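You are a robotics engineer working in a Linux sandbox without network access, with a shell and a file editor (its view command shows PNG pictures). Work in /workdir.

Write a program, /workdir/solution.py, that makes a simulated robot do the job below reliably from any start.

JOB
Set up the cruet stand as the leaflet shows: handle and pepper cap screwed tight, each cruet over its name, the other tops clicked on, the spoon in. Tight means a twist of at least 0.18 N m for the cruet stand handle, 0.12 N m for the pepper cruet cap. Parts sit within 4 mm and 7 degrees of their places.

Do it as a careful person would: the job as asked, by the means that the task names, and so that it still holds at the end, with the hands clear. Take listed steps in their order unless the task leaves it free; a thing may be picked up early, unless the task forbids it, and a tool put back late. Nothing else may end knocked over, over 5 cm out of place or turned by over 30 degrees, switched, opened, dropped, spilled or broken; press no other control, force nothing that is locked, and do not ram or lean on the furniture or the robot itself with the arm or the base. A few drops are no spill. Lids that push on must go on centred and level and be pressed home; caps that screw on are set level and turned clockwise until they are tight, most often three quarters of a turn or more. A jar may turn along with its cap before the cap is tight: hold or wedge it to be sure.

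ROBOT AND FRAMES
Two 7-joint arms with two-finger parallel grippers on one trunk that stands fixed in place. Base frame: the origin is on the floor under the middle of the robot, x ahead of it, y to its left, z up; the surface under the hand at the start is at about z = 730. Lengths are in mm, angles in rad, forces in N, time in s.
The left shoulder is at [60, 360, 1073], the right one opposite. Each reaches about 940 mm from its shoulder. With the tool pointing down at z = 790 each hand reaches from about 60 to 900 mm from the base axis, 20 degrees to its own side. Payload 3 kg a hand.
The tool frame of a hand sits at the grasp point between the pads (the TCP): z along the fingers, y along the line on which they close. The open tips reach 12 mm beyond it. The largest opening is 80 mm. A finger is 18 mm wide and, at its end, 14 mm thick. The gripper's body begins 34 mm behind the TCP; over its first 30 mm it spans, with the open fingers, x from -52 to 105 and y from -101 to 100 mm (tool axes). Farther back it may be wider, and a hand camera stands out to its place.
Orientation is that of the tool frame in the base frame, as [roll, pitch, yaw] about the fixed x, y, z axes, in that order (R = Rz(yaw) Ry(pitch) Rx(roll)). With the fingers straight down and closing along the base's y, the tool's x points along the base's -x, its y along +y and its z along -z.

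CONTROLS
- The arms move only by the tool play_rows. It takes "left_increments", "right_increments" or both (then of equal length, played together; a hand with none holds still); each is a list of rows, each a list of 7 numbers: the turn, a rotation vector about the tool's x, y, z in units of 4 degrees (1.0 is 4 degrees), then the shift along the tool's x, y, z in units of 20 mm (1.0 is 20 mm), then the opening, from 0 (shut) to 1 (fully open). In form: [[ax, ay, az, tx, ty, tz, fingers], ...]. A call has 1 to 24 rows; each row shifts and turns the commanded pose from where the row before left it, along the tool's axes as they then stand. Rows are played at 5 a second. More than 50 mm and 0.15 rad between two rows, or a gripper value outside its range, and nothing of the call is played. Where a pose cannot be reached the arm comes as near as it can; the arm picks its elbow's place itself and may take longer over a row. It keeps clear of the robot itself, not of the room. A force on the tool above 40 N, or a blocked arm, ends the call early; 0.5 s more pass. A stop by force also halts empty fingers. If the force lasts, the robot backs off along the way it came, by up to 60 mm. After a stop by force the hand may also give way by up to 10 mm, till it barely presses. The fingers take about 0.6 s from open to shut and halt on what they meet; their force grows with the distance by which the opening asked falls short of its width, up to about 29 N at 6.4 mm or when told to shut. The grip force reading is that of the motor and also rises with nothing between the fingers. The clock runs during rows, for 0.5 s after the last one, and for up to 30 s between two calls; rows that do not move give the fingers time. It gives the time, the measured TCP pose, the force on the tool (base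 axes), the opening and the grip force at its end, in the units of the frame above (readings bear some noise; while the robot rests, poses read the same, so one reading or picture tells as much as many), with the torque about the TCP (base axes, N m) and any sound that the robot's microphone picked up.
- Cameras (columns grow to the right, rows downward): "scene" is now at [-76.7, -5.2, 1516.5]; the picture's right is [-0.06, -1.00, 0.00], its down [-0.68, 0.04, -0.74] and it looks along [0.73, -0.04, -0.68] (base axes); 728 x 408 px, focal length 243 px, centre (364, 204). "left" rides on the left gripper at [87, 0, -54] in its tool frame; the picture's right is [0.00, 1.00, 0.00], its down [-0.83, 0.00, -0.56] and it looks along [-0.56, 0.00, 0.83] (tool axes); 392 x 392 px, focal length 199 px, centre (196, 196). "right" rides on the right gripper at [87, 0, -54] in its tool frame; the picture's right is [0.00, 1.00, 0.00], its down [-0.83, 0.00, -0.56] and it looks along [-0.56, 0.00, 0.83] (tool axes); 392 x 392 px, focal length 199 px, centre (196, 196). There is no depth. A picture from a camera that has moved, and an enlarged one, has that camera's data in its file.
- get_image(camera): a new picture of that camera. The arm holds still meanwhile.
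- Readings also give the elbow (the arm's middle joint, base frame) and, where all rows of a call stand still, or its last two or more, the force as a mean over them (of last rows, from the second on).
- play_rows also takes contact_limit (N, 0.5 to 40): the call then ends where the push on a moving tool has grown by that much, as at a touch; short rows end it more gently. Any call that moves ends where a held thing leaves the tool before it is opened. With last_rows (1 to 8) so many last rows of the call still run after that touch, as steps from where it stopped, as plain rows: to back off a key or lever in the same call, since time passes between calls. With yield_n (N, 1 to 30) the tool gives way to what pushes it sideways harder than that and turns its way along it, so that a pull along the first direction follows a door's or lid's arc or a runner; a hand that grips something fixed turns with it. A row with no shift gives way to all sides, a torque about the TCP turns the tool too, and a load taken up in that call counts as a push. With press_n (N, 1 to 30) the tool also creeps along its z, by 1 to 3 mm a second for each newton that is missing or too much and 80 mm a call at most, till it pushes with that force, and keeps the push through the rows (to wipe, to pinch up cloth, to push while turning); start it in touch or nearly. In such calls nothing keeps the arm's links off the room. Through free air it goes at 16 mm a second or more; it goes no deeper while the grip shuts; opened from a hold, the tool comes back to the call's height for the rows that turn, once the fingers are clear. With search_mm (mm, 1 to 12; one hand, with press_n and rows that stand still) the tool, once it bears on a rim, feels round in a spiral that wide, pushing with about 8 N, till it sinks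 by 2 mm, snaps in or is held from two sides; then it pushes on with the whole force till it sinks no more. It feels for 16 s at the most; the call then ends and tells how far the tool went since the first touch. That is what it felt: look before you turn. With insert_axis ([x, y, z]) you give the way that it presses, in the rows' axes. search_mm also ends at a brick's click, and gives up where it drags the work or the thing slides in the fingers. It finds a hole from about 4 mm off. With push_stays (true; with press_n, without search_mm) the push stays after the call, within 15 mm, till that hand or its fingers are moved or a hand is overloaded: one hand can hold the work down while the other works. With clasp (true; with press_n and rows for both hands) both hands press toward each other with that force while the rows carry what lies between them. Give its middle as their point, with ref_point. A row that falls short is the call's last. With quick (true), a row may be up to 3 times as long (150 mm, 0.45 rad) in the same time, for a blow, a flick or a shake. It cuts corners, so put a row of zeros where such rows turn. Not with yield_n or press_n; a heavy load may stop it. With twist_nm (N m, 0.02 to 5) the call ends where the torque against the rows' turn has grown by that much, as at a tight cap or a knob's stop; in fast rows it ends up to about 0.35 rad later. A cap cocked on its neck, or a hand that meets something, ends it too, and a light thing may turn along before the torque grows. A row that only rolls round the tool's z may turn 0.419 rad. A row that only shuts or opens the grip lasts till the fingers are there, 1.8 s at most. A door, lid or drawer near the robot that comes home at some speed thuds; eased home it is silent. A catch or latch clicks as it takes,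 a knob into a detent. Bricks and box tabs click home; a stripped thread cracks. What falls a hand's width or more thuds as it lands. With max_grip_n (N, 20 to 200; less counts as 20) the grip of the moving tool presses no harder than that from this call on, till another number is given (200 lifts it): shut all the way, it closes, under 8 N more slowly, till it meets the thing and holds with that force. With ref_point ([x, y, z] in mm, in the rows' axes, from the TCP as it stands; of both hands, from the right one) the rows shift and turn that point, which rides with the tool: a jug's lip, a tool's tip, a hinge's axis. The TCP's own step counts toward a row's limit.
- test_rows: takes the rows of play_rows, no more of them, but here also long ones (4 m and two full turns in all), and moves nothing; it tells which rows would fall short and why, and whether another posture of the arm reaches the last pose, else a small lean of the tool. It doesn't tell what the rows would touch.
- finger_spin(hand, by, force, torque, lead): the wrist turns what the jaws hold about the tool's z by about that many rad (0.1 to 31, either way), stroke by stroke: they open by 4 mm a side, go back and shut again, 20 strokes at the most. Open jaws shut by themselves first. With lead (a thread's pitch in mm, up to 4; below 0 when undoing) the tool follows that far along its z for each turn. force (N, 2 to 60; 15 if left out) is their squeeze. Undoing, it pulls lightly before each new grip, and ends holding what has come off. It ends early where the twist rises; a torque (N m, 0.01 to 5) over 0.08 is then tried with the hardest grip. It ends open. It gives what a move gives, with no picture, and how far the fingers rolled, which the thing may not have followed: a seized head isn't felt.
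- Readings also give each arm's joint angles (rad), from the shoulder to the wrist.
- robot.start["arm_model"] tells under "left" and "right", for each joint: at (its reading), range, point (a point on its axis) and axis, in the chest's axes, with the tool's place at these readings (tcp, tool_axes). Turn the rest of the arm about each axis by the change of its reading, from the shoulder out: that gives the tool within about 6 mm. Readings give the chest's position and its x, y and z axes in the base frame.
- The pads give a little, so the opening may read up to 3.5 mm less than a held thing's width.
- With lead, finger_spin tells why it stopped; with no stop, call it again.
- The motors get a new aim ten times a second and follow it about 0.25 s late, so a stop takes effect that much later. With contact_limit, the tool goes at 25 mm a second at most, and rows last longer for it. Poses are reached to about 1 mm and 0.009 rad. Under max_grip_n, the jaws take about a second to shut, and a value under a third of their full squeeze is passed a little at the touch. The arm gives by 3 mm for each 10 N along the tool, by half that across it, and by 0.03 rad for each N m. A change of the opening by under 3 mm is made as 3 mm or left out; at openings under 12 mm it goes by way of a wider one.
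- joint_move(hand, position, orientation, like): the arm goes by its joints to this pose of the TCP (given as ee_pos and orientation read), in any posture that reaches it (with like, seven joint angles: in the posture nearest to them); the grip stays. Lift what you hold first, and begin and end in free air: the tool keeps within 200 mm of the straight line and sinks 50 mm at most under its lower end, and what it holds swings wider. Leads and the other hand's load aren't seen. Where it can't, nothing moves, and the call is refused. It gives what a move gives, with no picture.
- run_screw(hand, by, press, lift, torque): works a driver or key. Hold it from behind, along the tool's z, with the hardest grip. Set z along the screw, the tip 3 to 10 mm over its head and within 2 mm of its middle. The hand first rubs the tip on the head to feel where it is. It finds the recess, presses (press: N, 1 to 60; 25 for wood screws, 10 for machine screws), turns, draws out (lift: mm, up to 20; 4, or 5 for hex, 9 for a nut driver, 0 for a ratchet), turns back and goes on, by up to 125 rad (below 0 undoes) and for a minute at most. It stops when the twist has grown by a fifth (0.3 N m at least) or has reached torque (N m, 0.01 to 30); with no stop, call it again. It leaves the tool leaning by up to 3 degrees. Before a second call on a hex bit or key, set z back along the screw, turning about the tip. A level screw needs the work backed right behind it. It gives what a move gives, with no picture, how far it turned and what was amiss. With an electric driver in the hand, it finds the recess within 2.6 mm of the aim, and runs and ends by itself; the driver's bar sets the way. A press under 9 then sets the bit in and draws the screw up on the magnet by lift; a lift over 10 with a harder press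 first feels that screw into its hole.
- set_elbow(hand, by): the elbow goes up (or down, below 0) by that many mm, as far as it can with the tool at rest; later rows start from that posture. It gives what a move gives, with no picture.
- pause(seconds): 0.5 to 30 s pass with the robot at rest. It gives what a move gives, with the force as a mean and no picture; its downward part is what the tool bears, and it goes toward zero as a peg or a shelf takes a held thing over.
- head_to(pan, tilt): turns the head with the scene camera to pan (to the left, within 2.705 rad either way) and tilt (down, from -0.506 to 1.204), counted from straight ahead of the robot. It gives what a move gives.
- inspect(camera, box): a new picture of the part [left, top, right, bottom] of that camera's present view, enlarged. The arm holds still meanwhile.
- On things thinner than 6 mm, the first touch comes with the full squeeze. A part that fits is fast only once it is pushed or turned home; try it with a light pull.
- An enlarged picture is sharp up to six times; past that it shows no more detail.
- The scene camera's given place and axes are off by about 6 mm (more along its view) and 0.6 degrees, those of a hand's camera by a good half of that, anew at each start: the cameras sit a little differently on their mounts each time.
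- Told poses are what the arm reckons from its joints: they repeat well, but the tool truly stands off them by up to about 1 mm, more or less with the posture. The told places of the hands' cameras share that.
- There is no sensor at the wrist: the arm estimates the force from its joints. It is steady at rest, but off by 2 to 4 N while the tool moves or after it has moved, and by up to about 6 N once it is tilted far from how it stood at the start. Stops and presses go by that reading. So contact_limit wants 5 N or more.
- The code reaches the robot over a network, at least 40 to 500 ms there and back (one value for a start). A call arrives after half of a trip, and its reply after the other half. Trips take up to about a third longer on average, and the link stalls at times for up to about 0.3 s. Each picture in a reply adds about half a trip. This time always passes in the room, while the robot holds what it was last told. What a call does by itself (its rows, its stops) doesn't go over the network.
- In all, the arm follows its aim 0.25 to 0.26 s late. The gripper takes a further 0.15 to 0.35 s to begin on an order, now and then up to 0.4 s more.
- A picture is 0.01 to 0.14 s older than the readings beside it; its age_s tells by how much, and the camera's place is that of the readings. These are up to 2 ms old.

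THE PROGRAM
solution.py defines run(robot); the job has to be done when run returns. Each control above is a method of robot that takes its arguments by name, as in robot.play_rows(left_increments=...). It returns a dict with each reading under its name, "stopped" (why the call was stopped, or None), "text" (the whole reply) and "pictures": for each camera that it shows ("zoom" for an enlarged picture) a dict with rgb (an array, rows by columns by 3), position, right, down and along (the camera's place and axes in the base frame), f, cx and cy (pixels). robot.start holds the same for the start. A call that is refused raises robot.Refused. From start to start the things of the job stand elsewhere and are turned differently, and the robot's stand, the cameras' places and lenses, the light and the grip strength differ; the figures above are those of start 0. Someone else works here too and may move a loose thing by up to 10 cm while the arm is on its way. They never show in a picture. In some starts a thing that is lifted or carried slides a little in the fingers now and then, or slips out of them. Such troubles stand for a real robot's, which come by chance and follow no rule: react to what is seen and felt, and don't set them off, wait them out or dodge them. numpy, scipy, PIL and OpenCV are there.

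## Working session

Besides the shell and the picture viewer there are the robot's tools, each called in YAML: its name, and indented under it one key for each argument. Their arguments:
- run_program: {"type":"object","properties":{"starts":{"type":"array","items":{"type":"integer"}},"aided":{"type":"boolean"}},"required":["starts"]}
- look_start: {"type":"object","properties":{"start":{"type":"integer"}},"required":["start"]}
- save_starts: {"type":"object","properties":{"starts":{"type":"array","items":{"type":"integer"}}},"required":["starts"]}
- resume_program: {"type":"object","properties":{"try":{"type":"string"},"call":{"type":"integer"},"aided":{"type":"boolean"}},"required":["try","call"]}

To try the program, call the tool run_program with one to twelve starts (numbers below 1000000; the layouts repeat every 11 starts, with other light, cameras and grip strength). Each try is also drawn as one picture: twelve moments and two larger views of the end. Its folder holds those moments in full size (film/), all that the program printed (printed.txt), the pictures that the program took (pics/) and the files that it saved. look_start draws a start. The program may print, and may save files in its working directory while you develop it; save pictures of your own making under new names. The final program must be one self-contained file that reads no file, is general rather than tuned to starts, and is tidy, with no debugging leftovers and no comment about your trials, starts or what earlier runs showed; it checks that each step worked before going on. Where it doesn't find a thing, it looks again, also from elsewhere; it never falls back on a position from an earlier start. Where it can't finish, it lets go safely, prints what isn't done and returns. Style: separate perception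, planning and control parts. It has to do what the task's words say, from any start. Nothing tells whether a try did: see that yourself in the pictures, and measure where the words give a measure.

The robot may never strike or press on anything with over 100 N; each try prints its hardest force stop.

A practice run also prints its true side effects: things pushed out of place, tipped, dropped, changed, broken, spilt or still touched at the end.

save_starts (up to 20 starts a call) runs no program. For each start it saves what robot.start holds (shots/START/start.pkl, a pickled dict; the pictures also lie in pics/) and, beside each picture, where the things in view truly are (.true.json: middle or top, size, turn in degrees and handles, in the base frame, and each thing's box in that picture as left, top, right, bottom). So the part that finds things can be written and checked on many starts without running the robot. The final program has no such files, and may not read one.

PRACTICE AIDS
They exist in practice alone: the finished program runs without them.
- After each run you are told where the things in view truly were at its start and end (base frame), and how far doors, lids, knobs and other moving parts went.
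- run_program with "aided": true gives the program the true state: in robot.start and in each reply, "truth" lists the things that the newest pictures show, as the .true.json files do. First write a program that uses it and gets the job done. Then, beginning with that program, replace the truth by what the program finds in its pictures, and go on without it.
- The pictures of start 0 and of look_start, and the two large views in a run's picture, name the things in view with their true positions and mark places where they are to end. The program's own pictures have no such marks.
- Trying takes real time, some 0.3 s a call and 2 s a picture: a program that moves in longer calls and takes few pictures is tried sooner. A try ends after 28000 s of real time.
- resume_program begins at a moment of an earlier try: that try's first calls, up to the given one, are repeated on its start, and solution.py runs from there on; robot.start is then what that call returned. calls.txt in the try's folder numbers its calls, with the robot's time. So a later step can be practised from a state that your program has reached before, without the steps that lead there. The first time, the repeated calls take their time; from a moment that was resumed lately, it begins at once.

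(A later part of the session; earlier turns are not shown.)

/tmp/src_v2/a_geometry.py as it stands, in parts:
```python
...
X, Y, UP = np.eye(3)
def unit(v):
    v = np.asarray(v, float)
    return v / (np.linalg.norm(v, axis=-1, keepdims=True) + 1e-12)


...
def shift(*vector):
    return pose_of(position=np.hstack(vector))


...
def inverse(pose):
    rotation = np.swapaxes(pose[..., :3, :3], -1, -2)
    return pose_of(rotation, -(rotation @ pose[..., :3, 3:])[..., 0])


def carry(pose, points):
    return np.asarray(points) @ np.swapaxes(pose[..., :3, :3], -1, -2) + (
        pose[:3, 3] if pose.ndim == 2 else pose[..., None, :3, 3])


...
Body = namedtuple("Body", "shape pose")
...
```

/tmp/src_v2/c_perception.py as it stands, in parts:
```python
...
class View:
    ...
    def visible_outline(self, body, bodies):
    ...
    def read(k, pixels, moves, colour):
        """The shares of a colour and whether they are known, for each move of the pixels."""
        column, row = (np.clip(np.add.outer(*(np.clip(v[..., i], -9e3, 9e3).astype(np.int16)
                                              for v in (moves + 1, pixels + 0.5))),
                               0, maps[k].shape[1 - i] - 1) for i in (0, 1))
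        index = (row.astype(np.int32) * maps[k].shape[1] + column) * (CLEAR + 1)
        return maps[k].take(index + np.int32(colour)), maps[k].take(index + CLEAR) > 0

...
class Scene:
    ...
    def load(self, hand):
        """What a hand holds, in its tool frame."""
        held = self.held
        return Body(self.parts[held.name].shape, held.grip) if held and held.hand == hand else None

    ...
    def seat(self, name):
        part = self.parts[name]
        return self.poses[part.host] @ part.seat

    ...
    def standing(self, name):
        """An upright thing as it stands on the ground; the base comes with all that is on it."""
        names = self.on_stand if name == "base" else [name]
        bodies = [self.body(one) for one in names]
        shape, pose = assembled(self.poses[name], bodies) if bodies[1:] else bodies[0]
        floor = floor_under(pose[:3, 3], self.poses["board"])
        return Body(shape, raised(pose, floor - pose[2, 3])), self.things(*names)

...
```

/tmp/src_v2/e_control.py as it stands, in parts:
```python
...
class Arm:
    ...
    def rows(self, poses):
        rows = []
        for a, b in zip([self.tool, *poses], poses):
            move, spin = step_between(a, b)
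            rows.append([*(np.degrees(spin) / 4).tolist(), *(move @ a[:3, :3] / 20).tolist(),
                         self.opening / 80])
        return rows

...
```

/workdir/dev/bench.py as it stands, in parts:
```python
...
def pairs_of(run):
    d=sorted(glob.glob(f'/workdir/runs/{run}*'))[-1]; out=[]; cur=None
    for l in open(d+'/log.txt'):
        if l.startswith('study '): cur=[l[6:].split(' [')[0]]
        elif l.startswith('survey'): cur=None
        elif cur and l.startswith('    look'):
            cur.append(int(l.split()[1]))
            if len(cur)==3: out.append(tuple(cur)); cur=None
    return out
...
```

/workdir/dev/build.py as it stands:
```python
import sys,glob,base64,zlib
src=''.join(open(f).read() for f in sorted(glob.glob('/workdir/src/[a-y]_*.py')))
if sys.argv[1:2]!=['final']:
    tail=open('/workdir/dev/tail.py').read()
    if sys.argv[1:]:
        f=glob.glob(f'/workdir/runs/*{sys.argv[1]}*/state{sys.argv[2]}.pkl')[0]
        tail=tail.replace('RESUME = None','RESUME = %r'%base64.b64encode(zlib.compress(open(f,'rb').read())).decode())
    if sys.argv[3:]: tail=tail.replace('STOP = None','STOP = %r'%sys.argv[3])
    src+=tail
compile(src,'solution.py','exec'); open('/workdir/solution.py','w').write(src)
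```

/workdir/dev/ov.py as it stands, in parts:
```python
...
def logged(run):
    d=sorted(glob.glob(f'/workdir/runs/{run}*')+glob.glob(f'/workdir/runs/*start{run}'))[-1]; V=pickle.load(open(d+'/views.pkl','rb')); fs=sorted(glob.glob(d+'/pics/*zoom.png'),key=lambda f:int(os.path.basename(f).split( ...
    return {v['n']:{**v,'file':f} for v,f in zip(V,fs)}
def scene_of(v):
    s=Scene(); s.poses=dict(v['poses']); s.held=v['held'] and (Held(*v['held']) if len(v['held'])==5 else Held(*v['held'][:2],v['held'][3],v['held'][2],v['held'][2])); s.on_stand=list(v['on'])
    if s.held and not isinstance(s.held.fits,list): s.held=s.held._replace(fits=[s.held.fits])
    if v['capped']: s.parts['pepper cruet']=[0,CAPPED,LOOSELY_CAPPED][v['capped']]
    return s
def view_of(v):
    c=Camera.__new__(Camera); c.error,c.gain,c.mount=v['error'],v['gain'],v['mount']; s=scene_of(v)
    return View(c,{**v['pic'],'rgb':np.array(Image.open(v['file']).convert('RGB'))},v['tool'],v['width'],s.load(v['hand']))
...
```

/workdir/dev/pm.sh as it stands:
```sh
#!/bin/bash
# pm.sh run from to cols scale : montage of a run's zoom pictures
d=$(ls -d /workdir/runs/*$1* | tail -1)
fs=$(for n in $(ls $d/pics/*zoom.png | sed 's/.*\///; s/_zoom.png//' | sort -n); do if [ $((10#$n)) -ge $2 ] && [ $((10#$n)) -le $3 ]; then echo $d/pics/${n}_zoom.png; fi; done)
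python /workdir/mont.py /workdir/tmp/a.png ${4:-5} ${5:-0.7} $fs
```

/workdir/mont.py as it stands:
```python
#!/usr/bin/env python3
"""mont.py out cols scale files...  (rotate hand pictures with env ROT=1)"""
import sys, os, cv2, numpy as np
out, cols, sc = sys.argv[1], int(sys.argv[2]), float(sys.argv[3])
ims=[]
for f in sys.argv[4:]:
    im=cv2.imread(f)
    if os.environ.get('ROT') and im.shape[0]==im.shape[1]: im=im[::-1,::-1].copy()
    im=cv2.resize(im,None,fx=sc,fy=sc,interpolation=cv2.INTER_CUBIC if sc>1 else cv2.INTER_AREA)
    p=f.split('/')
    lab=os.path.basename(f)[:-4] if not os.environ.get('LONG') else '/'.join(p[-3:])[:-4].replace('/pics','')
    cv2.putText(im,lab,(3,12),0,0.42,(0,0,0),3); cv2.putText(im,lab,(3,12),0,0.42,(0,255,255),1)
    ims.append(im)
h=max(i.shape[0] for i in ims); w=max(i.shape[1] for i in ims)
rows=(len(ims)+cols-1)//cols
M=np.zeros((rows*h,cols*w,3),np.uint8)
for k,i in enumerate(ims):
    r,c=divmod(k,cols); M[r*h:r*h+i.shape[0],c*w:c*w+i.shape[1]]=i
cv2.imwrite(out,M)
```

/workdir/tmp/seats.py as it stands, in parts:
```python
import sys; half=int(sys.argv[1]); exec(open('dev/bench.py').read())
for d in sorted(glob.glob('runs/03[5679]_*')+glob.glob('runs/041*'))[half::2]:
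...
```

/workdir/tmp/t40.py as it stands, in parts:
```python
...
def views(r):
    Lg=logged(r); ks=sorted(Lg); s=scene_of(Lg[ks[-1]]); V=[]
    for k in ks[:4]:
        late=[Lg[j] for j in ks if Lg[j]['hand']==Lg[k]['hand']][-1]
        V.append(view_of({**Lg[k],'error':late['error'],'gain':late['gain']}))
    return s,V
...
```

View /workdir/tmp/a.png

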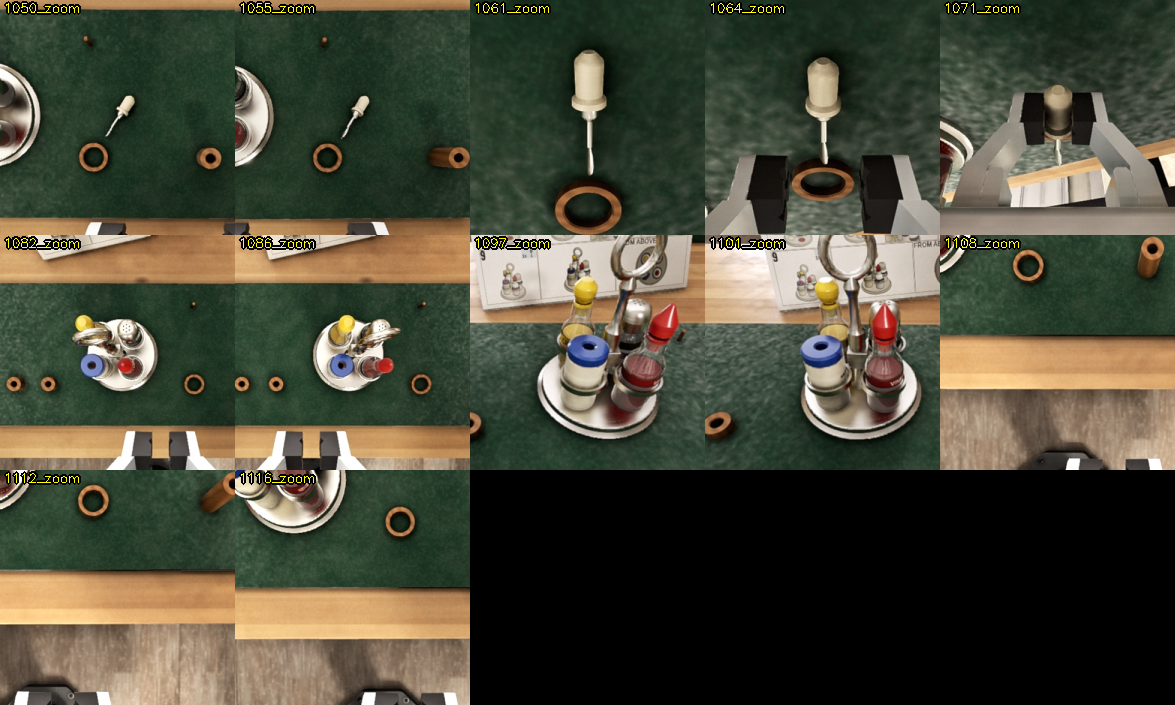

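```bash
cd /workdir && cat > dev/loaded.py <<'E'
import glob,re,sys,collections
tot=collections.Counter(); sw=collections.Counter(); rows=[]
for f in sorted(sum((glob.glob(f'/workdir/runs/{p}*/log.txt') for p in sys.argv[1:]),[])):
    cur=None
    for l in open(f):
        if l.startswith('reach_for'): cur=dict(head=l.strip(),held=False,j=[],zs=[],xs=[])
        elif cur and 'refit_held' in l: cur['held']=True
        elif cur and cur['held'] and (m:=re.match(r'\s+\d+ (play_|joint) (.) \d+ .*?\[\s*([-\d.]+)\s+([-\d.]+)\s+([-\d.]+)\s*\] az',l)):
            cur['zs'].append(float(m[5])); cur['xs'].append(float(m[3]))
            if m[1]=='joint': cur['j'].append(l)
        elif cur and (l.startswith('let_go') or 'MISHAP' in l):
            if cur['held']:
                n=' '.join(cur['head'].split(' [')[0].split()[1:-1]); tot[n]+=1; sw[n]+=bool(cur['j'])
                rows.append((f.split('/')[3],cur))
            cur=None
print({n:f'{sw[n]}/{tot[n]}' for n in tot}, sum(sw.values()), sum(tot.values()))
import numpy as np
print('max z no swing',np.percentile([max(c['zs']) for _,c in rows if not c['j'] and c['zs']],[10,50,90]),'min x',np.percentile([min(c['xs']) for _,c in rows if not c['j'] and c['zs']],[0,10,50]))
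if __import__('os').environ.get('V'):
    for r,c in rows:
        if c['j']: print(r[4:],re.sub(r'\s+',' ',c['head'])[10:125],len(c['j']))
E
V=1 python dev/loaded.py 036 039 045 | cut -c1-330 | head -70
```

```text
{'oil stopper': '3/17', 'frame': '0/16', 'handle': '17/24', 'pepper cruet': '19/47', 'pepper cap': '1/14', 'oil cruet': '5/16', 'vinegar cruet': '2/14', 'mustard cruet': '2/18', 'vinegar stopper': '11/22', 'mustard lid': '6/33', 'spoon': '5/19'} 71 240
max z no swing [805.3  901.   937.06] min x [602.3  630.18 691.1 ]
start115 handle left [638. -15. 759.1] az97 l32 r180 -> [685.2 65.4 825. ] az39 l60 r0 [513s] 1
start115 pepper cruet left [873.8 393.9 788.6] az-10 l20 r180 -> [629.7 -99.4 791.6] az-60 l20 r180 [728s] 7
start115 pepper cruet right [ 631. -102.6 817.2] az70 l0 r0 -> False [837s] 2
start115 mustard lid right [774.9 -36.9 763.1] az89 l50 r180 -> [659.9 100. 837.8] az-42 l50 r180 [1525s] 7
start116 pepper cruet right [ 681.5 -170.1 817.2] az70 l0 r0 -> False [851s] 2
start116 oil cruet left [797.4 224.8 823.9] az-90 l50 r180 -> [775.7 73.3 837.9] az-106 l50 r180 [1020s] 1
start117 pepper cruet left [792.9 233.9 815. ] az-23 l40 r180 -> [ 772.6 -159.7 818. ] az-30 l40 r180 [685s] 1
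start117 pepper cruet right [ 776.5 -159.2 817.3] az70 l0 r0 -> False [781s] 2
start117 vinegar stopper left [711.9 191.8 760.7] az-9 l45 r180 -> [630.2 -41.1 762.9] az0 l1 r0 [1324s] 1
start117 vinegar stopper right [633.4 -52.1 761.4] az93 l11 r0 -> [713.4 1.5 860.6] az63 l80 r180 [1376s] 1
start117 spoon right [ 610.5 -265.1 758.8] az-18 l5 r0 -> [704.5 66.1 843.7] az3 l90 r180 [1576s] 1
start118 handle right [ 592.3 -313.3 759.9] az60 l48 r180 -> [634. 291.2 762.9] az90 l48 r180 [378s] 1
start118 vinegar stopper left [715.1 197.9 759.8] az2 l1 r0 -> [634.2 220.3 762.8] az-180 l1 r0 [530s] 1
start118 pepper cruet right [ 634.7 -219.5 817.2] az70 l0 r0 -> False [933s] 2
start118 vinegar cruet right [503.2 228.6 757.1] az-2 l30 r0 -> [708.1 15.9 837.3] az-3 l60 r180 [1168s] 1
start118 oil stopper left [735.7 368.6 763. ] az-135 l12 r0 -> [775.3 77.8 855. ] az-92 l70 r180 [1438s] 1
start118 vinegar stopper left [634. 217.2 762.8] az91 l1 r0 -> [706.3 15.9 853. ] az-2 l90 r180 [1552s] 7
start118 mustard lid right [631.3 -37.9 763.1] az-24 l50 r180 -> [714. 72.7 837.3] az-17 l50 r180 [1845s] 1
start119 handle right [ 636.8 -423.3 758.9] az83 l18 r180 -> [643.8 18.7 761.9] az-90 l18 r180 [422s] 1
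start119 handle right [643.9 12.2 758.2] az90 l2 r0 -> [738.5 -90.4 858.1] az36 l90 r180 [476s] 6
start119 handle right [631.4 20.8 758.2] az91 l2 r0 -> [738. -90.4 859.1] az36 l90 r180 [572s] 6
start119 handle right [635.6 21.5 758.2] az89 l2 r0 -> [737.8 -90.4 859.1] az36 l90 r180 [669s] 1
start119 pepper cruet right [ 654.6 -325.3 817.1] az70 l0 r0 -> False [1161s] 2
start119 oil cruet left [793.3 228.2 823.9] az-90 l50 r180 -> [773.7 -50.2 837.7] az-89 l50 r180 [1313s] 1
start119 vinegar cruet right [501.7 -10.1 756.2] az0 l0 r0 -> [ 713.7 -119.5 832.4] az58 l90 r180 [1400s] 1
start119 pepper cruet right [637.6 4.3 816.6] az-60 l60 r180 -> [ 774.8 -119.8 830.6] az104 l60 r180 [1599s] 1
start119 vinegar stopper left [752.7 32.5 762.7] az-95 l1 r0 -> [ 708.2 -113.8 852.1] az-1 l90 r180 [1863s] 1
start119 mustard lid right [ 683.8 -239.2 764.3] az57 l53 r180 -> [716.9 -55. 837.2] az-46 l50 r180 [1944s] 1
start120 handle right [ 824.7 -176.2 758.7] az91 l2 r0 -> [737.9 -14.7 857.7] az35 l90 r180 [452s] 6
start120 handle right [ 790.2 -328. 758.7] az1 l2 r0 -> [737.1 -15. 859.7] az35 l90 r180 [551s] 7
start120 handle right [ 822.5 -335.6 759.6] az-3 l32 r180 -> [737. -14.8 826.3] az35 l60 r0 [657s] 1
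start120 pepper cruet right [ 722.6 -237.2 817.7] az70 l0 r0 -> False [973s] 2
start120 vinegar stopper right [633. 70.1 762.1] az-89 l9 r180 -> [706.3 -36.7 851. ] az-2 l100 r180 [1856s] 1
start120 mustard lid right [ 907.1 -186.9 757.1] az4 l36 r180 -> [710.8 23.5 834.3] az-47 l70 r180 [1934s] 1
start120 spoon right [ 600.1 -319.1 759.2] az-37 l5 r0 -> [708.6 20.6 845.5] az-2 l90 r180 [2076s] 1
start126 handle left [637.9 -15.1 759. ] az97 l32 r180 -> [679.8 73.6 824.7] az38 l60 r0 [535s] 1
start126 handle left [619. 372.6 759.1] az90 l22 r0 -> [677. 73.3 854. ] az38 l70 r180 [640s] 1
start126 pepper cruet right [ 630.3 -100.8 817. ] az70 l0 r0 -> False [1055s] 2
start126 mustard lid right [774.6 -37.7 763. ] az88 l50 r180 -> [652.2 108. 837.4] az-44 l50 r180 [1730s] 1
start128 vinegar stopper left [714. 191.4 760.9] az-8 l45 r180 -> [ 629.5 -151.3 761.9] az4 l15 r0 [431s] 1
start128 pepper cruet right [ 777.3 -165.5 817.5] az70 l0 r0 -> False [968s] 2
start128 mustard cruet left [632.7 350.3 802.3] az-35 l60 r180 -> [713.1 67.1 815.9] az-43 l60 r180 [1336s] 1
start128 spoon right [ 610.5 -267.7 759. ] az-18 l5 r0 -> [708.5 61.6 844.3] az16 l90 r180 [1679s] 1
start129 handle right [ 596.4 -306.4 759.7] az-120 l32 r180 -> [738.3 35.8 825.5] az35 l60 r0 [549s] 7
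start129 pepper cruet left [636.3 340.2 788.3] az60 l50 r180 -> [ 773.1 -158.6 791.3] az-30 l50 r180 [830s] 1
start129 pepper cruet right [ 775.3 -160.9 817.7] az70 l0 r0 -> False [954s] 2
start129 oil cruet left [797. 406.8 824.5] az-75 l50 r180 -> [775.8 76. 838.6] az-105 l50 r180 [1100s] 1
start129 oil stopper left [736.5 368.6 763.5] az-135 l12 r0 -> [775.6 77.5 855.5] az-92 l70 r180 [1450s] 1
start129 vinegar stopper left [645.4 219.2 760.3] az91 l1 r0 -> [709.8 15.1 853.2] az-2 l90 r180 [1539s] 7
start130 handle right [ 639. -422.7 759.6] az83 l8 r180 -> [645.1 16.5 762.6] az-90 l8 r180 [536s] 1
start130 handle right [646.9 12.1 758.6] az90 l2 r0 -> [739.9 -90.5 859.6] az35 l90 r180 [588s] 1
start130 pepper cap right [ 740.3 -317. 758.6] az-167 l0 r0 -> [ 657.4 -326.4 824.6] az-165 l0 r0 [1071s] 1
start130 pepper cruet right [ 657.5 -326.3 817.6] az70 l0 r0 -> False [1132s] 2
start130 oil cruet left [794.8 227.9 824.4] az-92 l50 r180 -> [775.2 -50.7 838.4] az-90 l50 r180 [1268s] 1
start130 pepper cruet right [642.5 8.3 817. ] az-60 l60 r180 -> [ 776.7 -120.8 830.9] az105 l60 r180 [1439s] 7
start130 mustard lid right [ 689.5 -235.6 766.3] az151 l34 r180 -> [717. -55.2 836.5] az-59 l50 r180 [1942s] 1
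start131 handle right [ 825.4 -176.1 758.5] az91 l2 r0 -> [738.6 -15. 857.4] az35 l90 r180 [483s] 1
start131 pepper cruet right [ 723.6 -240.6 817.5] az70 l0 r0 -> False [776s] 2
start131 spoon right [ 599. -317.6 758.3] az143 l5 r180 -> [710. 23. 847.1] az-19 l100 r180 [1539s] 1
start134 handle right [ 796.5 -125.4 758.7] az88 l32 r180 -> [717.5 86.5 854.1] az35 l60 r0 [525s] 1
start134 pepper cruet right [ 613. -156.8 816.7] az70 l0 r0 -> False [899s] 2
start134 mustard cruet left [905.1 257.6 759.6] az1 l32 r180 -> [752.6 -98.2 770. ] az-55 l25 r180 [1320s] 7
start134 vinegar stopper right [612.8 7.9 762. ] az91 l11 r0 -> [685.8 64.3 852.8] az-2 l80 r180 [1573s] 1
start139 pepper cruet right [ 775.4 -158.7 815.5] az70 l0 r0 -> False [567s] 2
start139 vinegar stopper right [636.7 -45.5 760.9] az90 l11 r0 -> [711.7 11. 852.3] az-9 l80 r180 [1142s] 1
start139 spoon right [ 610.2 -266.4 757. ] az-18 l5 r0 -> [707.1 67.2 843.1] az-8 l90 r180 [1312s] 1
start140 handle right [ 595.5 -306.8 759.8] az-120 l32 r180 -> [736.6 35.4 826.9] az35 l60 r0 [325s] 7
start140 pepper cruet right [ 773.9 -161.8 817.8] az70 l0 r0 -> False [619s] 2
```

```bash
cd /workdir && ls runs/047_start152/pics/*zoom.png | sed 's/.*\///; s/_zoom.png//' | sort -n | awk '$1>200 && $1<900' | tr '\n' ' '; dev/pm.sh 047_start152 290 470 8 0.46
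```

```text
202 210 214 217 221 227 230 235 242 252 255 263 271 279 283 289 292 299 307 310 313 343 346 369 373 376 380 388 392 396 401 407 410 418 425 428 431 460 463 467 491 495 502 506 516 520 524 528 532 536 547 549 551 553 560 562 564 566 573 575 577 579 584 586 588 590 600 608 612 616 620 624 635 639 643 647 657 659 662 664 671 673 675 677 684 686 688 690 694 696 698 700 707 712 721 724 730 734 742 746 753 757 768 771 778 782 790 794 800 803 811 815 818 821 836 839 850 
```

View /workdir/tmp/a.png

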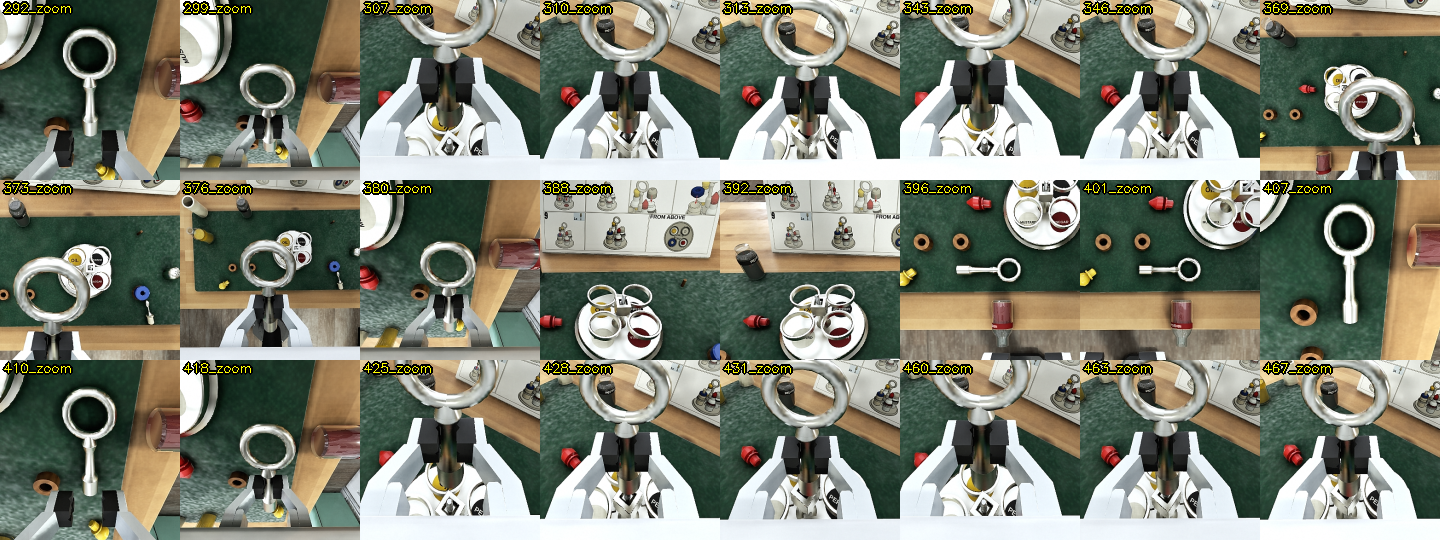

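```bash
cd /workdir && python mont.py tmp/a.png 4 1.0 $(for n in 307 313 346 431 467 491 495 502; do echo runs/047_start152/pics/${n}_zoom.png; done); for n in 307 310 313 343 346 425 428 431 460 463 467 491; do cut -c1-45 runs/047_start152/pics/${n}_zoom.json; echo " $n"; done | paste - - ; sed -n '/===== mount the handle/,/===== tighten/p' runs/039_start130/log.txt | grep -A40 "^insert handle" | grep -v "^    look" | cut -c1-175 | head -34
```

```text
{"position": [695.7, -123.2, 1006.4], "right"	 307
{"position": [693.9, -125.1, 973.8], "right":	 310
{"position": [693.7, -127.5, 962.2], "right":	 313
{"position": [695.4, -122.8, 1006.0], "right"	 343
{"position": [694.2, -128.3, 973.5], "right":	 346
{"position": [696.7, -124.1, 1007.2], "right"	 425
{"position": [694.6, -125.2, 973.7], "right":	 428
{"position": [694.2, -128.5, 963.2], "right":	 431
{"position": [696.2, -123.6, 1007.0], "right"	 460
{"position": [694.7, -127.5, 973.9], "right":	 463
{"position": [695.3, -129.7, 963.5], "right":	 467
{"position": [657.2, -166.3, 940.5], "right":	 491
insert handle right [646.9  12.1 758.6] az90 l2 r0 -> [739.9 -90.5 859.6] az35 l90 r180 [606s]
    286 play_ r 15  [ 568.8   11.5 1101. ] az89 l2 r0 F [ 0.5  1.5 -1.7] Mz -0.01 w 8.7 q [ 1.7  0.   1.2 -0.9]  
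    287 joint r 0  [ 570.2 -240.5 1099.6] az35 l90 r180 F [-0.5  0.5 -0.3] Mz 0.15 w 8.7 q [2.7 2.5 1.  0.5]  
    290 play_ r 14  [739.2 -90.4 922. ] az35 l90 r180 F [ 0.2  0.8 -0.8] Mz 0.2 w 8.7 q [1.9 2.7 0.9 0. ]  
   refit_held handle s0.41 seen 207 err [-0.1 -0.6 -1.4] t1/1 y125/116@0 in tool [-48.4   0.3   8.3] lean 90.8
   track base True 1 views s0.38/0.40 seen 74/74 err [ 0.4 -0.8  0.6] t0/0 y1/-89@0
    293 play_ r 4  [738.8 -91.1 886.4] az36 l91 r180 F [-0.2 -0.4 -1.8] Mz 0.38 w 8.7 q [ 1.9  2.7  1.  -0. ]  
   refit_held handle s0.40 seen 265 err [ 1.3 -0.5 -0.4] t0/0 y126/116@0 in tool [-47.7   0.8   9. ] lean 90.6
   track base True 2 views s0.35/0.30 seen 127/56 err [ 0.5 -0.8  0.6] t0/0 y1/-89@0
    296 play_ r 2  [737.7 -91.5 876. ] az36 l91 r180 F [-0.4  0.2  0.2] Mz 0.22 w 9.1 q [ 1.9  2.7  1.  -0. ]  
   refit_held handle s0.39 seen 295 err [ 1.3 -0.9 -0.9] t0/0 y126/116@0 in tool [-47.8   0.9   9. ] lean 90.7
   track base True 3 views s0.33/0.29 seen 194/62 err [ 0.5 -0.8  0.6] t0/0 y1/-89@0
    299 play_ r 1  [738.3 -91.5 876.6] az36 l91 r180 F [-1.3  0.2 -0.3] Mz 0.11 w 9.1 q [ 1.9  2.7  1.  -0. ]  
    300 play_ r 20 {'contact_limit': 6} [738.6 -91.7 857.9] az36 l91 r180 F [0.4 0.8 1.2] Mz 0.19 w 9.1 q [ 1.9  2.7  1.  -0. ] row 13 (right hand): touch 
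let_go [632s]
    301 play_ r 3  [738.6 -91.7 857.9] az36 l91 r180 F [0.4 0.6 1.1] Mz 0.17 w 20.1 q [ 1.9  2.7  1.  -0. ]  
    302 play_ r 5  [ 698.  -120.7  856.6] az36 l91 r180 F [0.9 1.9 0.3] Mz 0.24 w 20.1 q [ 2.1  2.6  1.1 -0.1]  
check_seat handle [633s]
    305 play_ r 4  [ 697.3 -121.4  941.5] az36 l91 r180 F [ 0.4  1.  -1.3] Mz 0.04 w 20.1 q [2.1 2.7 1.  0. ]  
   track base True 2 views s0.55/0.53 seen 1074/424 err [ 0.3 -0.2  1.2] t0/0 y1/-89@0
   is_seated handle True s0.43 seen 846 off [ 0.7  0.9 -0.8] 1.4 err [ 0.3 -0.2 -0.2] t0/0 y126/117@0
===== tighten the handle () call 307 [637s]
```

View /workdir/tmp/a.png

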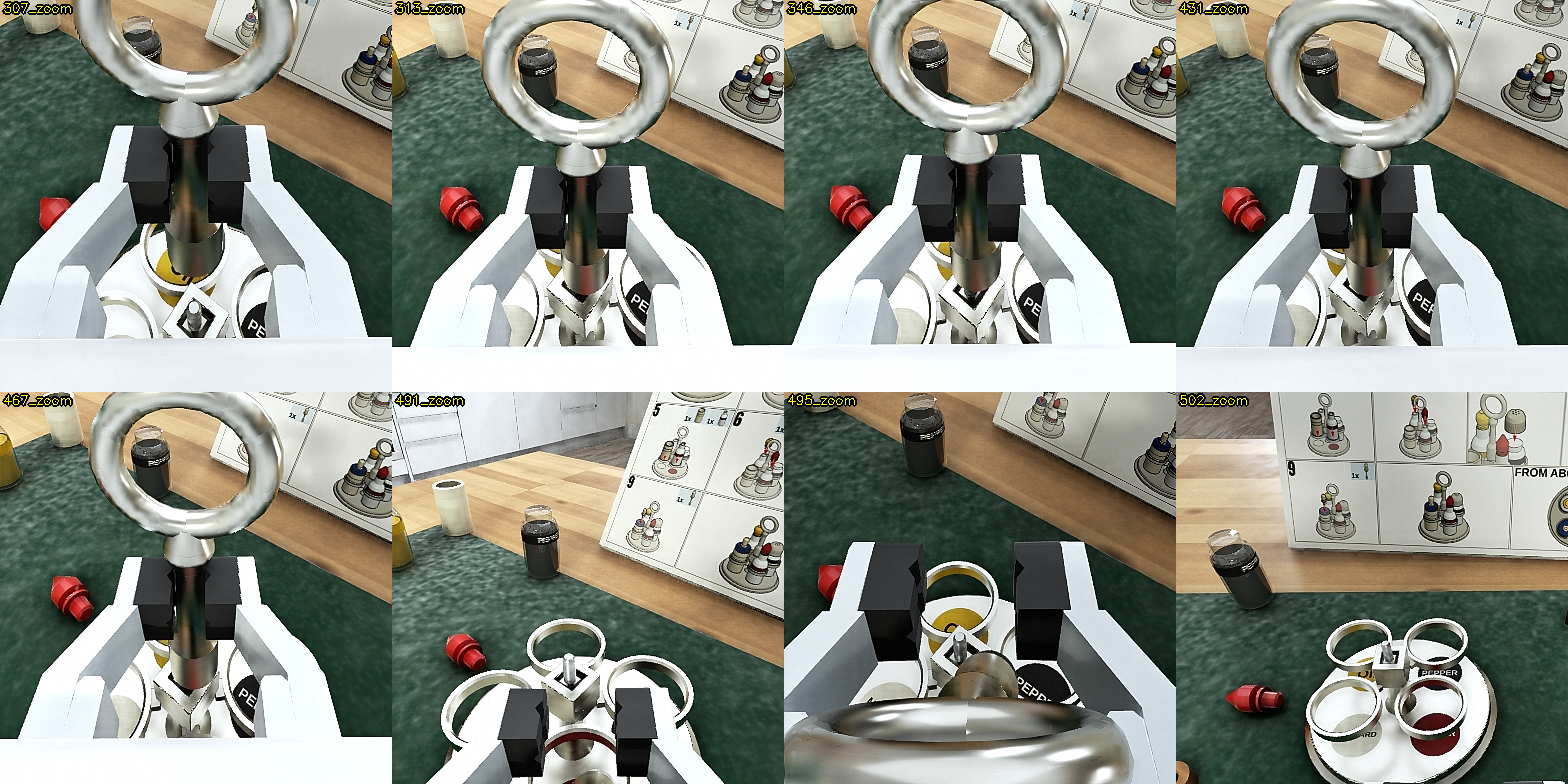

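```bash
cd /workdir && python dev/build.py && sed -i 's/^STOP = None/STOP = "tighten the handle"/' solution.py
```

```text
(no output)
```

run_program:
  starts: [152]
  aided: true

```text
start 152: the program ran to its end; ended at 465 s after 288 calls; force stops 0; side effects: none; picture: runs/048_start152/film.png
truly, at the start (base frame, mm): cruet stand base middle [746.0, -86.0, 782.0], turned -89.0 degrees; cruet ring frame middle [855.0, -362.0, 752.0], turned -162.0 degrees; oil cruet middle [793.0, 221.0, 784.0], turned 104.0 degrees; vinegar cruet middle [537.0, -10.0, 749.0], turned 90.0 degrees; pepper cruet middle [885.0, 81.0, 777.0], turned -5.0 degrees; mustard cruet middle [887.0, 242.0, 774.0], turned -154.0 degrees; mustard spoon middle [635.0, -260.0, 751.0], turned -76.0 degrees; cruet stand handle middle [640.0, -408.0, 749.0], turned 173.0 degrees; oil stopper middle [622.0, 164.0, 752.0], turned -102.0 degrees; vinegar stopper middle [752.0, 30.0, 752.0], turned 2.0 degrees; pepper cruet cap middle [739.0, -318.0, 755.0], turned -18.0 degrees; mustard cruet lid middle [687.0, -237.0, 751.0], turned -89.0 degrees; green baize board middle [746.0, -86.0, 758.0], turned -89.0 degrees
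truly, at the end (base frame, mm): cruet stand base middle [745.0, -87.0, 782.0], turned -90.0 degrees; cruet ring frame middle [745.0, -87.0, 797.0], turned -180.0 degrees; oil cruet middle [793.0, 221.0, 784.0], turned 104.0 degrees; vinegar cruet middle [537.0, -10.0, 749.0], turned 90.0 degrees; pepper cruet middle [885.0, 81.0, 777.0], turned -5.0 degrees; mustard cruet middle [887.0, 242.0, 774.0], turned -154.0 degrees; mustard spoon middle [635.0, -260.0, 751.0], turned -76.0 degrees; cruet stand handle middle [745.0, -87.0, 869.0], turned 118.0 degrees; oil stopper middle [622.0, 164.0, 752.0], turned -102.0 degrees; vinegar stopper middle [752.0, 30.0, 752.0], turned 2.0 degrees; mustard cruet lid middle [687.0, -237.0, 751.0], turned -89.0 degrees; green baize board middle [746.0, -86.0, 758.0], turned -89.0 degrees; cruet stand leaflet middle [1066.0, -135.0, 863.0], turned -94.0 degrees
```

```bash
cd /workdir; grep -A30 "^insert handle" runs/048_start152/log.txt | cut -c1-165 | head -32; echo; echo "all handle aims with l>=80:"; for f in runs/0{35,36,37,38,39,44,45}*/log.txt; do awk -v f=$f '/^insert handle/{p=1; split($0,a,"->"); printf "%s %s:", substr(f,6,12), substr(a[2],23,16)} p&&/track base/{match($0,/s[0-9.]+\/[0-9.]+ seen [0-9]+\/[0-9]+ err \[[^]]*\]/); s=substr($0,RSTART,RLENGTH); gsub(/ +/," ",s); sub(/\/[0-9.]+ seen/,"",s); sub(/\/[0-9]+ err/,"",s); printf " %s", s} p&&/^let_go|MISHAP/{p=0; print ""}' $f; done | cut -c1-200
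```

```text
insert handle right [644.8  11.5 758.1] az90 l2 r0 -> [738.4 -91.9 858.2] az35 l90 r180 [292s]
    267 play_ r 15  [ 569.6   11.4 1100.3] az90 l2 r0 F [-1.   3.1 -3.7] Mz -0.17 w 9.0 q [ 1.7  0.   1.2 -0.9]  
    268 joint r 0  [ 570.3 -240.  1099.5] az35 l90 r180 F [-3.9 -0.6 -3.3] Mz -0.41 w 9.0 q [2.7 2.5 1.  0.5]  
    271 play_ r 14  [738.  -91.6 919.2] az35 l90 r180 F [-4.7  2.7 -2.9] Mz -0.65 w 9.0 q [ 1.9  2.7  0.9 -0. ]  
    look 273 pic 58
   refit_held handle s0.44 seen 209 err [ 0.8 -0.1 -0.6] t1/0 y125/118@0 in tool [-48.7   0.6   8.6] lean 90.5
   track base True 1 views s0.44/0.46 seen 55/57 err [-1.  -0.6  0.1] t0/0 y0/-89@0
    274 play_ r 4  [736.9 -92.2 887.5] az35 l91 r180 F [-3.4  0.4 -4.2] Mz -0.38 w 9.0 q [ 1.9  2.7  1.  -0. ]  
    look 276 pic 59
   refit_held handle s0.43 seen 261 err [ 0.5 -1.3 -0.6] t0/0 y125/118@0 in tool [-48.9   0.8   8.2] lean 90.5
   track base True 2 views s0.40/0.38 seen 102/41 err [-1.2 -0.3  0.1] t0/0 y-0/-89@0
    277 play_ r 2  [735.4 -91.3 876.8] az35 l91 r180 F [-3.   1.7 -5.6] Mz -0.42 w 9.0 q [ 1.9  2.7  1.  -0. ]  
    look 279 pic 60
   refit_held handle s0.42 seen 293 err [ 1.1 -1.4 -1.3] t0/0 y125/118@0 in tool [-48.9   0.8   8.2] lean 90.5
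   track base True 3 views s0.43/0.49 seen 153/67 err [-0.5 -0.5  0.2] t0/0 y1/-89@0
    280 play_ r 1  [736.6 -91.1 876.3] az35 l91 r180 F [-3.1  0.4 -4.2] Mz -0.34 w 9.0 q [ 1.9  2.7  1.  -0. ]  
    281 play_ r 19 {'contact_limit': 6} [737.8 -92.  858.5] az36 l91 r180 F [-4.3  0.6 -3.6] Mz -0.3 w 9.0 q [ 1.9  2.7  1.  -0. ] row 12 (right hand): touch 
   sink handle True short -0.5
let_go [313s]
    282 play_ r 3  [737.8 -92.  858.6] az36 l91 r180 F [-4.   0.6 -3.5] Mz -0.27 w 20.1 q [ 1.9  2.7  1.  -0. ]  
    283 play_ r 6  [ 697.3 -120.6  858.2] az36 l91 r180 F [-2.2  1.5 -3.8] Mz -0.35 w 20.1 q [ 2.1  2.6  1.1 -0.1]  
check_seat handle [314s]
    look 285 pic 61
    286 play_ r 4  [ 696.9 -120.5  942.7] az36 l91 r180 F [-1.8  1.7 -4.6] Mz -0.39 w 20.1 q [2.1 2.7 1.  0. ]  
    look 288 pic 62
   track base True 2 views s0.54/0.50 seen 1056/419 err [-1.1 -0.9  0.7] t0/0 y0/-90@0
   is_seated handle True s0.43 seen 830 off [ 0.7  0.6 -0.5] 1.5 err [-1.1 -0.9 -0.7] t0/0 y125/118@0
===== tighten the handle () call 288 [317s]
END [317s]

all handle aims with l>=80:
035_start111 z38 l56 r0 [460s: s0.65 781 [-0.7 -0.3 -0.2] s0.51 1672 [-0.4 -0.2 -0.5] s0.45 2576 [-0.3 -0.2 -0.6]
035_start112 z35 l60 r0 [477s: s0.56 655 [-1. 0.7 -0.6] s0.44 1497 [-0.7 0.8 -0.7] s0.40 2278 [-0.3 0.9 -0.9]
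035_start113 z35 l80 r180 [44: s0.39 122 [-0.1 -1.2 0.6] s0.34 196 [-0.6 -1.7 0.6] s0.38 328 [-0.7 -2.2 0.5]
035_start114 z35 l81 r180 [49: s0.35 134 [-1.2 0.4 -0.2] s0.44 355 [-0.4 1. -0. ] s0.47 623 [-0.1 1.1 0.2]
036_start115 z39 l60 r0 [531s: s0.40 757 [ 0.6 0.2 -0.1] s0.36 1439 [0.6 0.1 0.1] s0.36 2115 [0.8 0.1 0.1]
036_start116 z35 l80 r180 [48: s0.34 137 [ 0.7 -0.8 0.2] s0.40 321 [ 1. -0.8 0.2] s0.45 588 [ 0.9 -0.7 0.4]
036_start117 z35 l74 r180 [47: s0.47 152 [-1.3 -0.8 0.3] s0.51 390 [-1.1 -1.1 0.3] s0.52 669 [-0.9 -1.2 0.2]
036_start118 z35 l70 r180 [65: s0.44 169 [-0.6 -0.1 0.2] s0.52 450 [-0.2 -0.4 0.2] s0.51 759 [-0.2 -0.4 0.1]
036_start119 z36 l91 r180 [49:
036_start119 z35 l91 r180 [58:
036_start119 z36 l91 r180 [68: s0.39 97 [-1.3 0.1 0.1] s0.33 180 [-1.1 0.2 0.1] s0.32 258 [-1.2 0.3 0.1]
036_start120 z35 l90 r180 [46:
036_start120 z35 l91 r180 [56:
036_start120 z35 l60 r0 [671s: s0.47 705 [-1.3 -0.5 -0.8] s0.40 1473 [-0.7 -0.3 -1.2] s0.38 2139 [-0.7 -0.2 -1.1]
037_start121 z34 l60 r0 [588s: s0.56 715 [-0.2 -0.2 -0.4] s0.44 1532 [-0. -0. -0.6] s0.40 2360 [ 0.1 0.1 -0.8]
037_start122 z38 l60 r0 [580s: s0.57 633 [-1.6 -0.1 -0.3] s0.46 1435 [-1.3 0. -0.5] s0.40 2216 [-0.9 0.2 -0.7]
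037_start123 z35 l60 r0 [566s: s0.61 694 [-2.3 2.6 0.4] s0.46 1515 [-2.1 2.7 0.4] s0.41 2335 [-1.8 2.9 0.1]
037_start124 z35 l80 r180 [62: s0.42 110 [ 0.2 -0.8 0.1] s0.44 230 [ 0.3 -0.9 0.2] s0.46 408 [ 0.2 -1.2 0.2]
037_start125 z35 l80 r180 [67: s0.36 126 [ 0.2 -1.4 -0.5] s0.38 240 [ 0.4 -1.2 -0.5] s0.43 401 [ 0.7 -1.3 -0.4]
037_start127 z35 l80 r180 [59: s0.38 109 [-1.5 0.3 0.3] s0.37 262 [-4.7 -0.6 0.3] s0.39 455 [-4.2 -1.2 0.3]037_start127 z35 l80 r180 [63: s0.38 124 [-4.4 0.1 0.3] s0.37 279 [-4.8 -0.5 0.3] s0.39 486 [
038_start123 z35 l60 r0 [143s: s0.62 675 [-2.5 2.6 0.4] s0.48 1519 [-2.3 2.7 0.4] s0.42 2345 [-2. 2.8 0.2]
039_start126 z38 l60 r0 [554s: s0.41 810 [ 0.2 -0.4 -0.4] s0.38 1588 [ 0.6 -0.5 -0.4] s0.37 2391 [ 0.8 -0.3 -0.5]
039_start126 z38 l70 r180 [66: s0.55 219 [ 1.1 -0.6 -0. ] s0.55 569 [ 0.6 -0.1 -0. ] s0.56 965 [0.7 0. 0.1]
039_start128 z35 l70 r180 [59: s0.51 225 [ 1.6 -1.8 0.5] s0.50 578 [ 1.7 -1.7 0.5] s0.49 974 [ 1.6 -1.6 0.4]
039_start129 z35 l60 r0 [570s: s0.37 816 [-0.4 0. -0.8] s0.34 1489 [ 0. 0. -0.7] s0.35 2385 [ 0. -0.1 -0.5]
039_start130 z35 l90 r180 [60: s0.38 74 [ 0.4 -0.8 0.6] s0.35 127 [ 0.5 -0.8 0.6] s0.33 194 [ 0.5 -0.8 0.6]
039_start131 z35 l90 r180 [50: s0.33 84 [-1.4 -0.1 0.5] s0.33 155 [-1.4 -0.2 0.5] s0.31 223 [-1.3 -0.4 0.5]
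039_start134 z35 l60 r0 [545s: s0.61 631 [-1.8 1.3 -0.8] s0.50 1450 [-1.5 1.4 -1.1] s0.44 2236 [-1.3 1.4 -1.2]039_start134 z35 l60 r0 [584s: s0.61 635 [-1.7 1.3 -0.8] s0.51 1440 [-1.4 1.3 -0.9] s0.45 
044_start137 z36 l60 r0 [601s: s0.49 753 [0.4 0.2 0.2] s0.43 1504 [ 0.8 0.4 -0.1] s0.42 2174 [ 0.7 0.3 -0. ]
044_start138 z35 l80 r180 [54: s0.41 162 [-1.5 0.1 -0. ] s0.47 412 [-0.6 -0.1 0. ] s0.49 718 [-0.4 0.2 0.2]
044_start138 z36 l80 r180 [82: s0.40 154 [-1.2 -0.3 -0. ] s0.46 399 [-0.4 0.1 0.1] s0.47 726 [-0.6 0.6 0.4]
045_start139 z35 l70 r180 [32: s0.46 239 [ 2. -0.6 -1.5] s0.47 641 [ 2.8 -0.6 -1.5] s0.50 1064 [ 3.1 -0.5 -1.5]
045_start140 z35 l60 r0 [340s: s0.50 713 [-1.1 0.5 -0.7] s0.41 1393 [-0.8 0.6 -0.8] s0.40 2263 [-1. 0.7 -0.6]
```

```bash
cd /workdir && export OMP_NUM_THREADS=1 OPENBLAS_NUM_THREADS=1 && cat > tmp/look.py <<'E'
exec(open('dev/bench.py').read())
import collections
R=collections.defaultdict(list)
for run in ['048_start152','045_start139','045_start140','039_start130','039_start131','039_start128','036_start116']:
    Lg=logged(run); d=sorted(glob.glob(f'/workdir/runs/{run}*'))[-1]; cur=None
    for l in open(d+'/log.txt'):
        if l.startswith('insert '): cur=l
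        elif cur and l.startswith('    look'):
            v=Lg[int(l.split()[1])]; s=scene_of(v); w=view_of(v); name=s.held.name; host=s.parts[name].host
            body,B=s.standing('base' if host in s.on_stand else host); row=[]
            for back,up in ((0,0),(50,0),(90,0),(130,0),(90,40)):
                al=w.told[:3,2]*(1,1,0); hd=unit(v['tool'][:3,2]*(1,1,0))
                M=shift(-back*hd+up*UP); u=copy(w); u.told=M@w.told; u.riders=[Body(b.shape,M@b.pose) for b in w.riders]
                loc=carry(inverse(u.pose),s.seat(name)[:3,3]); sc=199/loc[2]; half=np.clip(1.1*sc*75,392/12,196); mid=np.clip(196+sc*loc[:2],half,392-half)
                u.f=199*196/half; u.centre=(196-mid+half)*196/half
                row.append(int(u.visible_outline(body,B).length.sum()))
            R[name].append((cur.split('->')[1].split(']')[1].split('[')[0].strip(),row)); cur=None
for n,rows in R.items():
    print(n); print('   ',' | '.join(f"{a.split(' ',1)[1]} {r}".replace(', ',',') for a,r in rows))
E
python tmp/look.py
```

```text
frame
    l10 r180 [1043,1188,1301,933,1433] | l20 r180 [987,1244,1302,1256,1419] | l10 r180 [1032,1163,1249,886,1431] | l10 r180 [1032,1175,1283,922,1438] | l0 r0 [890,1042,1032,925,1212] | l20 r180 [985,1275,1320,1253,1416] | l20 r180 [969,1266,1294,1264,1388]
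handle
    l90 r180 [57,100,327,552,120] | l70 r180 [264,719,550,464,705] | l60 r0 [767,873,911,926,1059] | l90 r180 [75,49,300,566,47] | l90 r180 [78,77,326,692,76] | l70 r180 [246,694,668,442,813] | l80 r180 [136,291,612,915,366]
pepper cap
    l0 r0 [556,551,543,540,562] | l0 r0 [556,535,540,161,521] | l0 r0 [539,546,422,325,554] | l0 r0 [544,548,533,541,499] | l4 r0 [537,539,415,229,549] | l0 r0 [532,540,563,528,547]
oil cruet
    l50 r180 [1100,1459,1440,1416,1461] | l50 r180 [1057,1436,1433,1406,1462] | l50 r180 [1067,1375,1385,1419,1414] | l50 r180 [1045,1428,1442,1397,1457] | l50 r180 [1081,1445,1439,1411,1449] | l50 r180 [1082,1432,1432,1395,1452]
vinegar cruet
    l49 r180 [1233,1496,1506,1506,1495] | l60 r180 [808,1250,1483,1521,1473] | l90 r180 [349,579,1216,1506,686] | l60 r180 [905,1327,1483,1549,1519] | l50 r180 [1199,1478,1546,1559,1471] | l50 r180 [1053,1348,1367,1415,1380]
pepper cruet
    l60 r180 [828,1283,1559,1611,1535] | l60 r180 [932,1404,1569,1584,1557] | l60 r180 [938,1363,1584,1571,1577] | l60 r180 [968,1421,1557,1599,1572] | l60 r180 [777,1212,1552,1595,1446] | l60 r180 [883,1348,1573,1574,1576]
mustard cruet
    l60 r180 [1144,1508,1683,1673,1689] | l60 r180 [1171,1536,1640,1632,1717] | l60 r180 [1169,1511,1689,1654,1678] | l60 r180 [1118,1473,1680,1661,1678] | l60 r180 [1168,1568,1663,1645,1719] | l60 r180 [1199,1590,1666,1654,1715]
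oil stopper
    l70 r180 [1549,1912,2243,2300,2060] | l70 r180 [1441,1821,2117,2308,2054] | l70 r180 [1514,1830,2184,2314,2074] | l50 r180 [1663,2132,2197,2242,2207] | l70 r180 [1428,1873,2166,2249,2056]
vinegar stopper
    l80 r180 [1388,1919,2276,2367,2048] | l90 r180 [1041,1548,1855,2127,1472] | l90 r180 [1252,1714,2010,2243,1718] | l100 r180 [890,1365,1522,1727,1158] | l90 r180 [1073,1613,1843,2091,1513]
mustard lid
    l50 r180 [1627,2147,2313,2404,2266] | l50 r180 [1694,2102,2232,2303,2227] | l50 r180 [1722,2131,2279,2359,2186] | l70 r180 [1620,2226,2503,2519,2368] | l50 r180 [1710,2107,2228,2281,2217]
spoon
    l90 r180 [686,1116,1639,1910,1081] | l90 r180 [879,963,1443,1753,908] | l90 r180 [745,908,1406,1681,807] | l100 r180 [468,506,1019,1372,286] | l90 r180 [772,939,1250,1560,880]
```

```bash
cd /workdir && export OMP_NUM_THREADS=1 OPENBLAS_NUM_THREADS=1 && sed -n '/^def placed/,/^# A part of an outline\|^Lines\|^Outline/p' src/a_geometry.py | head -75; cat > dev/carries.py <<'E'
# all loaded carries of logged runs -> tmp/carries.pkl
exec(open('dev/bench.py').read())
out=[]
for d in sorted(sum((glob.glob(f'/workdir/runs/{p}*') for p in ('035','036','037','039','044','045')),[])):
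    if not os.path.exists(d+'/state0.pkl'): continue
    st=pickle.load(open(d+'/state0.pkl','rb'))['start']; V={v['n']:v for v in pickle.load(open(d+'/views.pkl','rb'))}
    prev=None; q=None; sw=0
    for l in open(d+'/log.txt'):
        if m:=re.match(r'\s+\d+ (play_|joint) (.) .* q \[([^]]*)\]',l): q=np.array(m[3].split(),float); sw+=m[1]=='joint'
        elif 'MISHAP' in l or l.startswith('let_go'): prev=None
        elif l.startswith('    look'):
            v=V[int(l.split()[1])]
            if prev and v['held'] and prev[0]['held'] and prev[0]['hand']==v['hand'] and prev[2] and len(v['held'])==5:
                out.append(dict(run=d[-12:],start=st,hand=v['hand'],a=prev[0],qa=prev[1],b=v['tool'],qb=q,swings=sw))
            prev=(v,q,bool(v['held']) and not (prev and prev[0]['held'])); sw=0
pickle.dump(out,open('tmp/carries.pkl','wb')); print(len(out),sum(c['swings']>0 for c in out))
E
python dev/carries.py; python - <<'E'
import pickle,numpy as np
c=pickle.load(open('/workdir/tmp/carries.pkl','rb'))[0]; print(np.round(c['start']['arm_model']['right']['range'],2).tolist())
E
```

```text
def placed(pose, position):
    return pose_of(pose[..., :3, :3], position)


# =============================================================================
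# Shapes
# =============================================================================

YELLOW, RED, JET, BLACK, GREY, CREAM, BLUE, STEEL, WOOD, BAIZE, CLEAR = range(11)

# Where two faces meet: point, direction, both normals, the way across, both colours, length.
Seams = namedtuple("Seams", "point tangent normal_a normal_b across colour_a colour_b length")
# What a camera sees of the seams: `inside` is the colour on the side that `outward` leaves.
Outline = namedtuple("Outline", "point outward inside length")
419 89
[[-2.86, 2.86], [-1.73, 1.73], [-2.86, 2.86], [0.1, 3.04], [-2.86, 2.86], [-0.58, 3.12], [-3.65, 2.08]]
```

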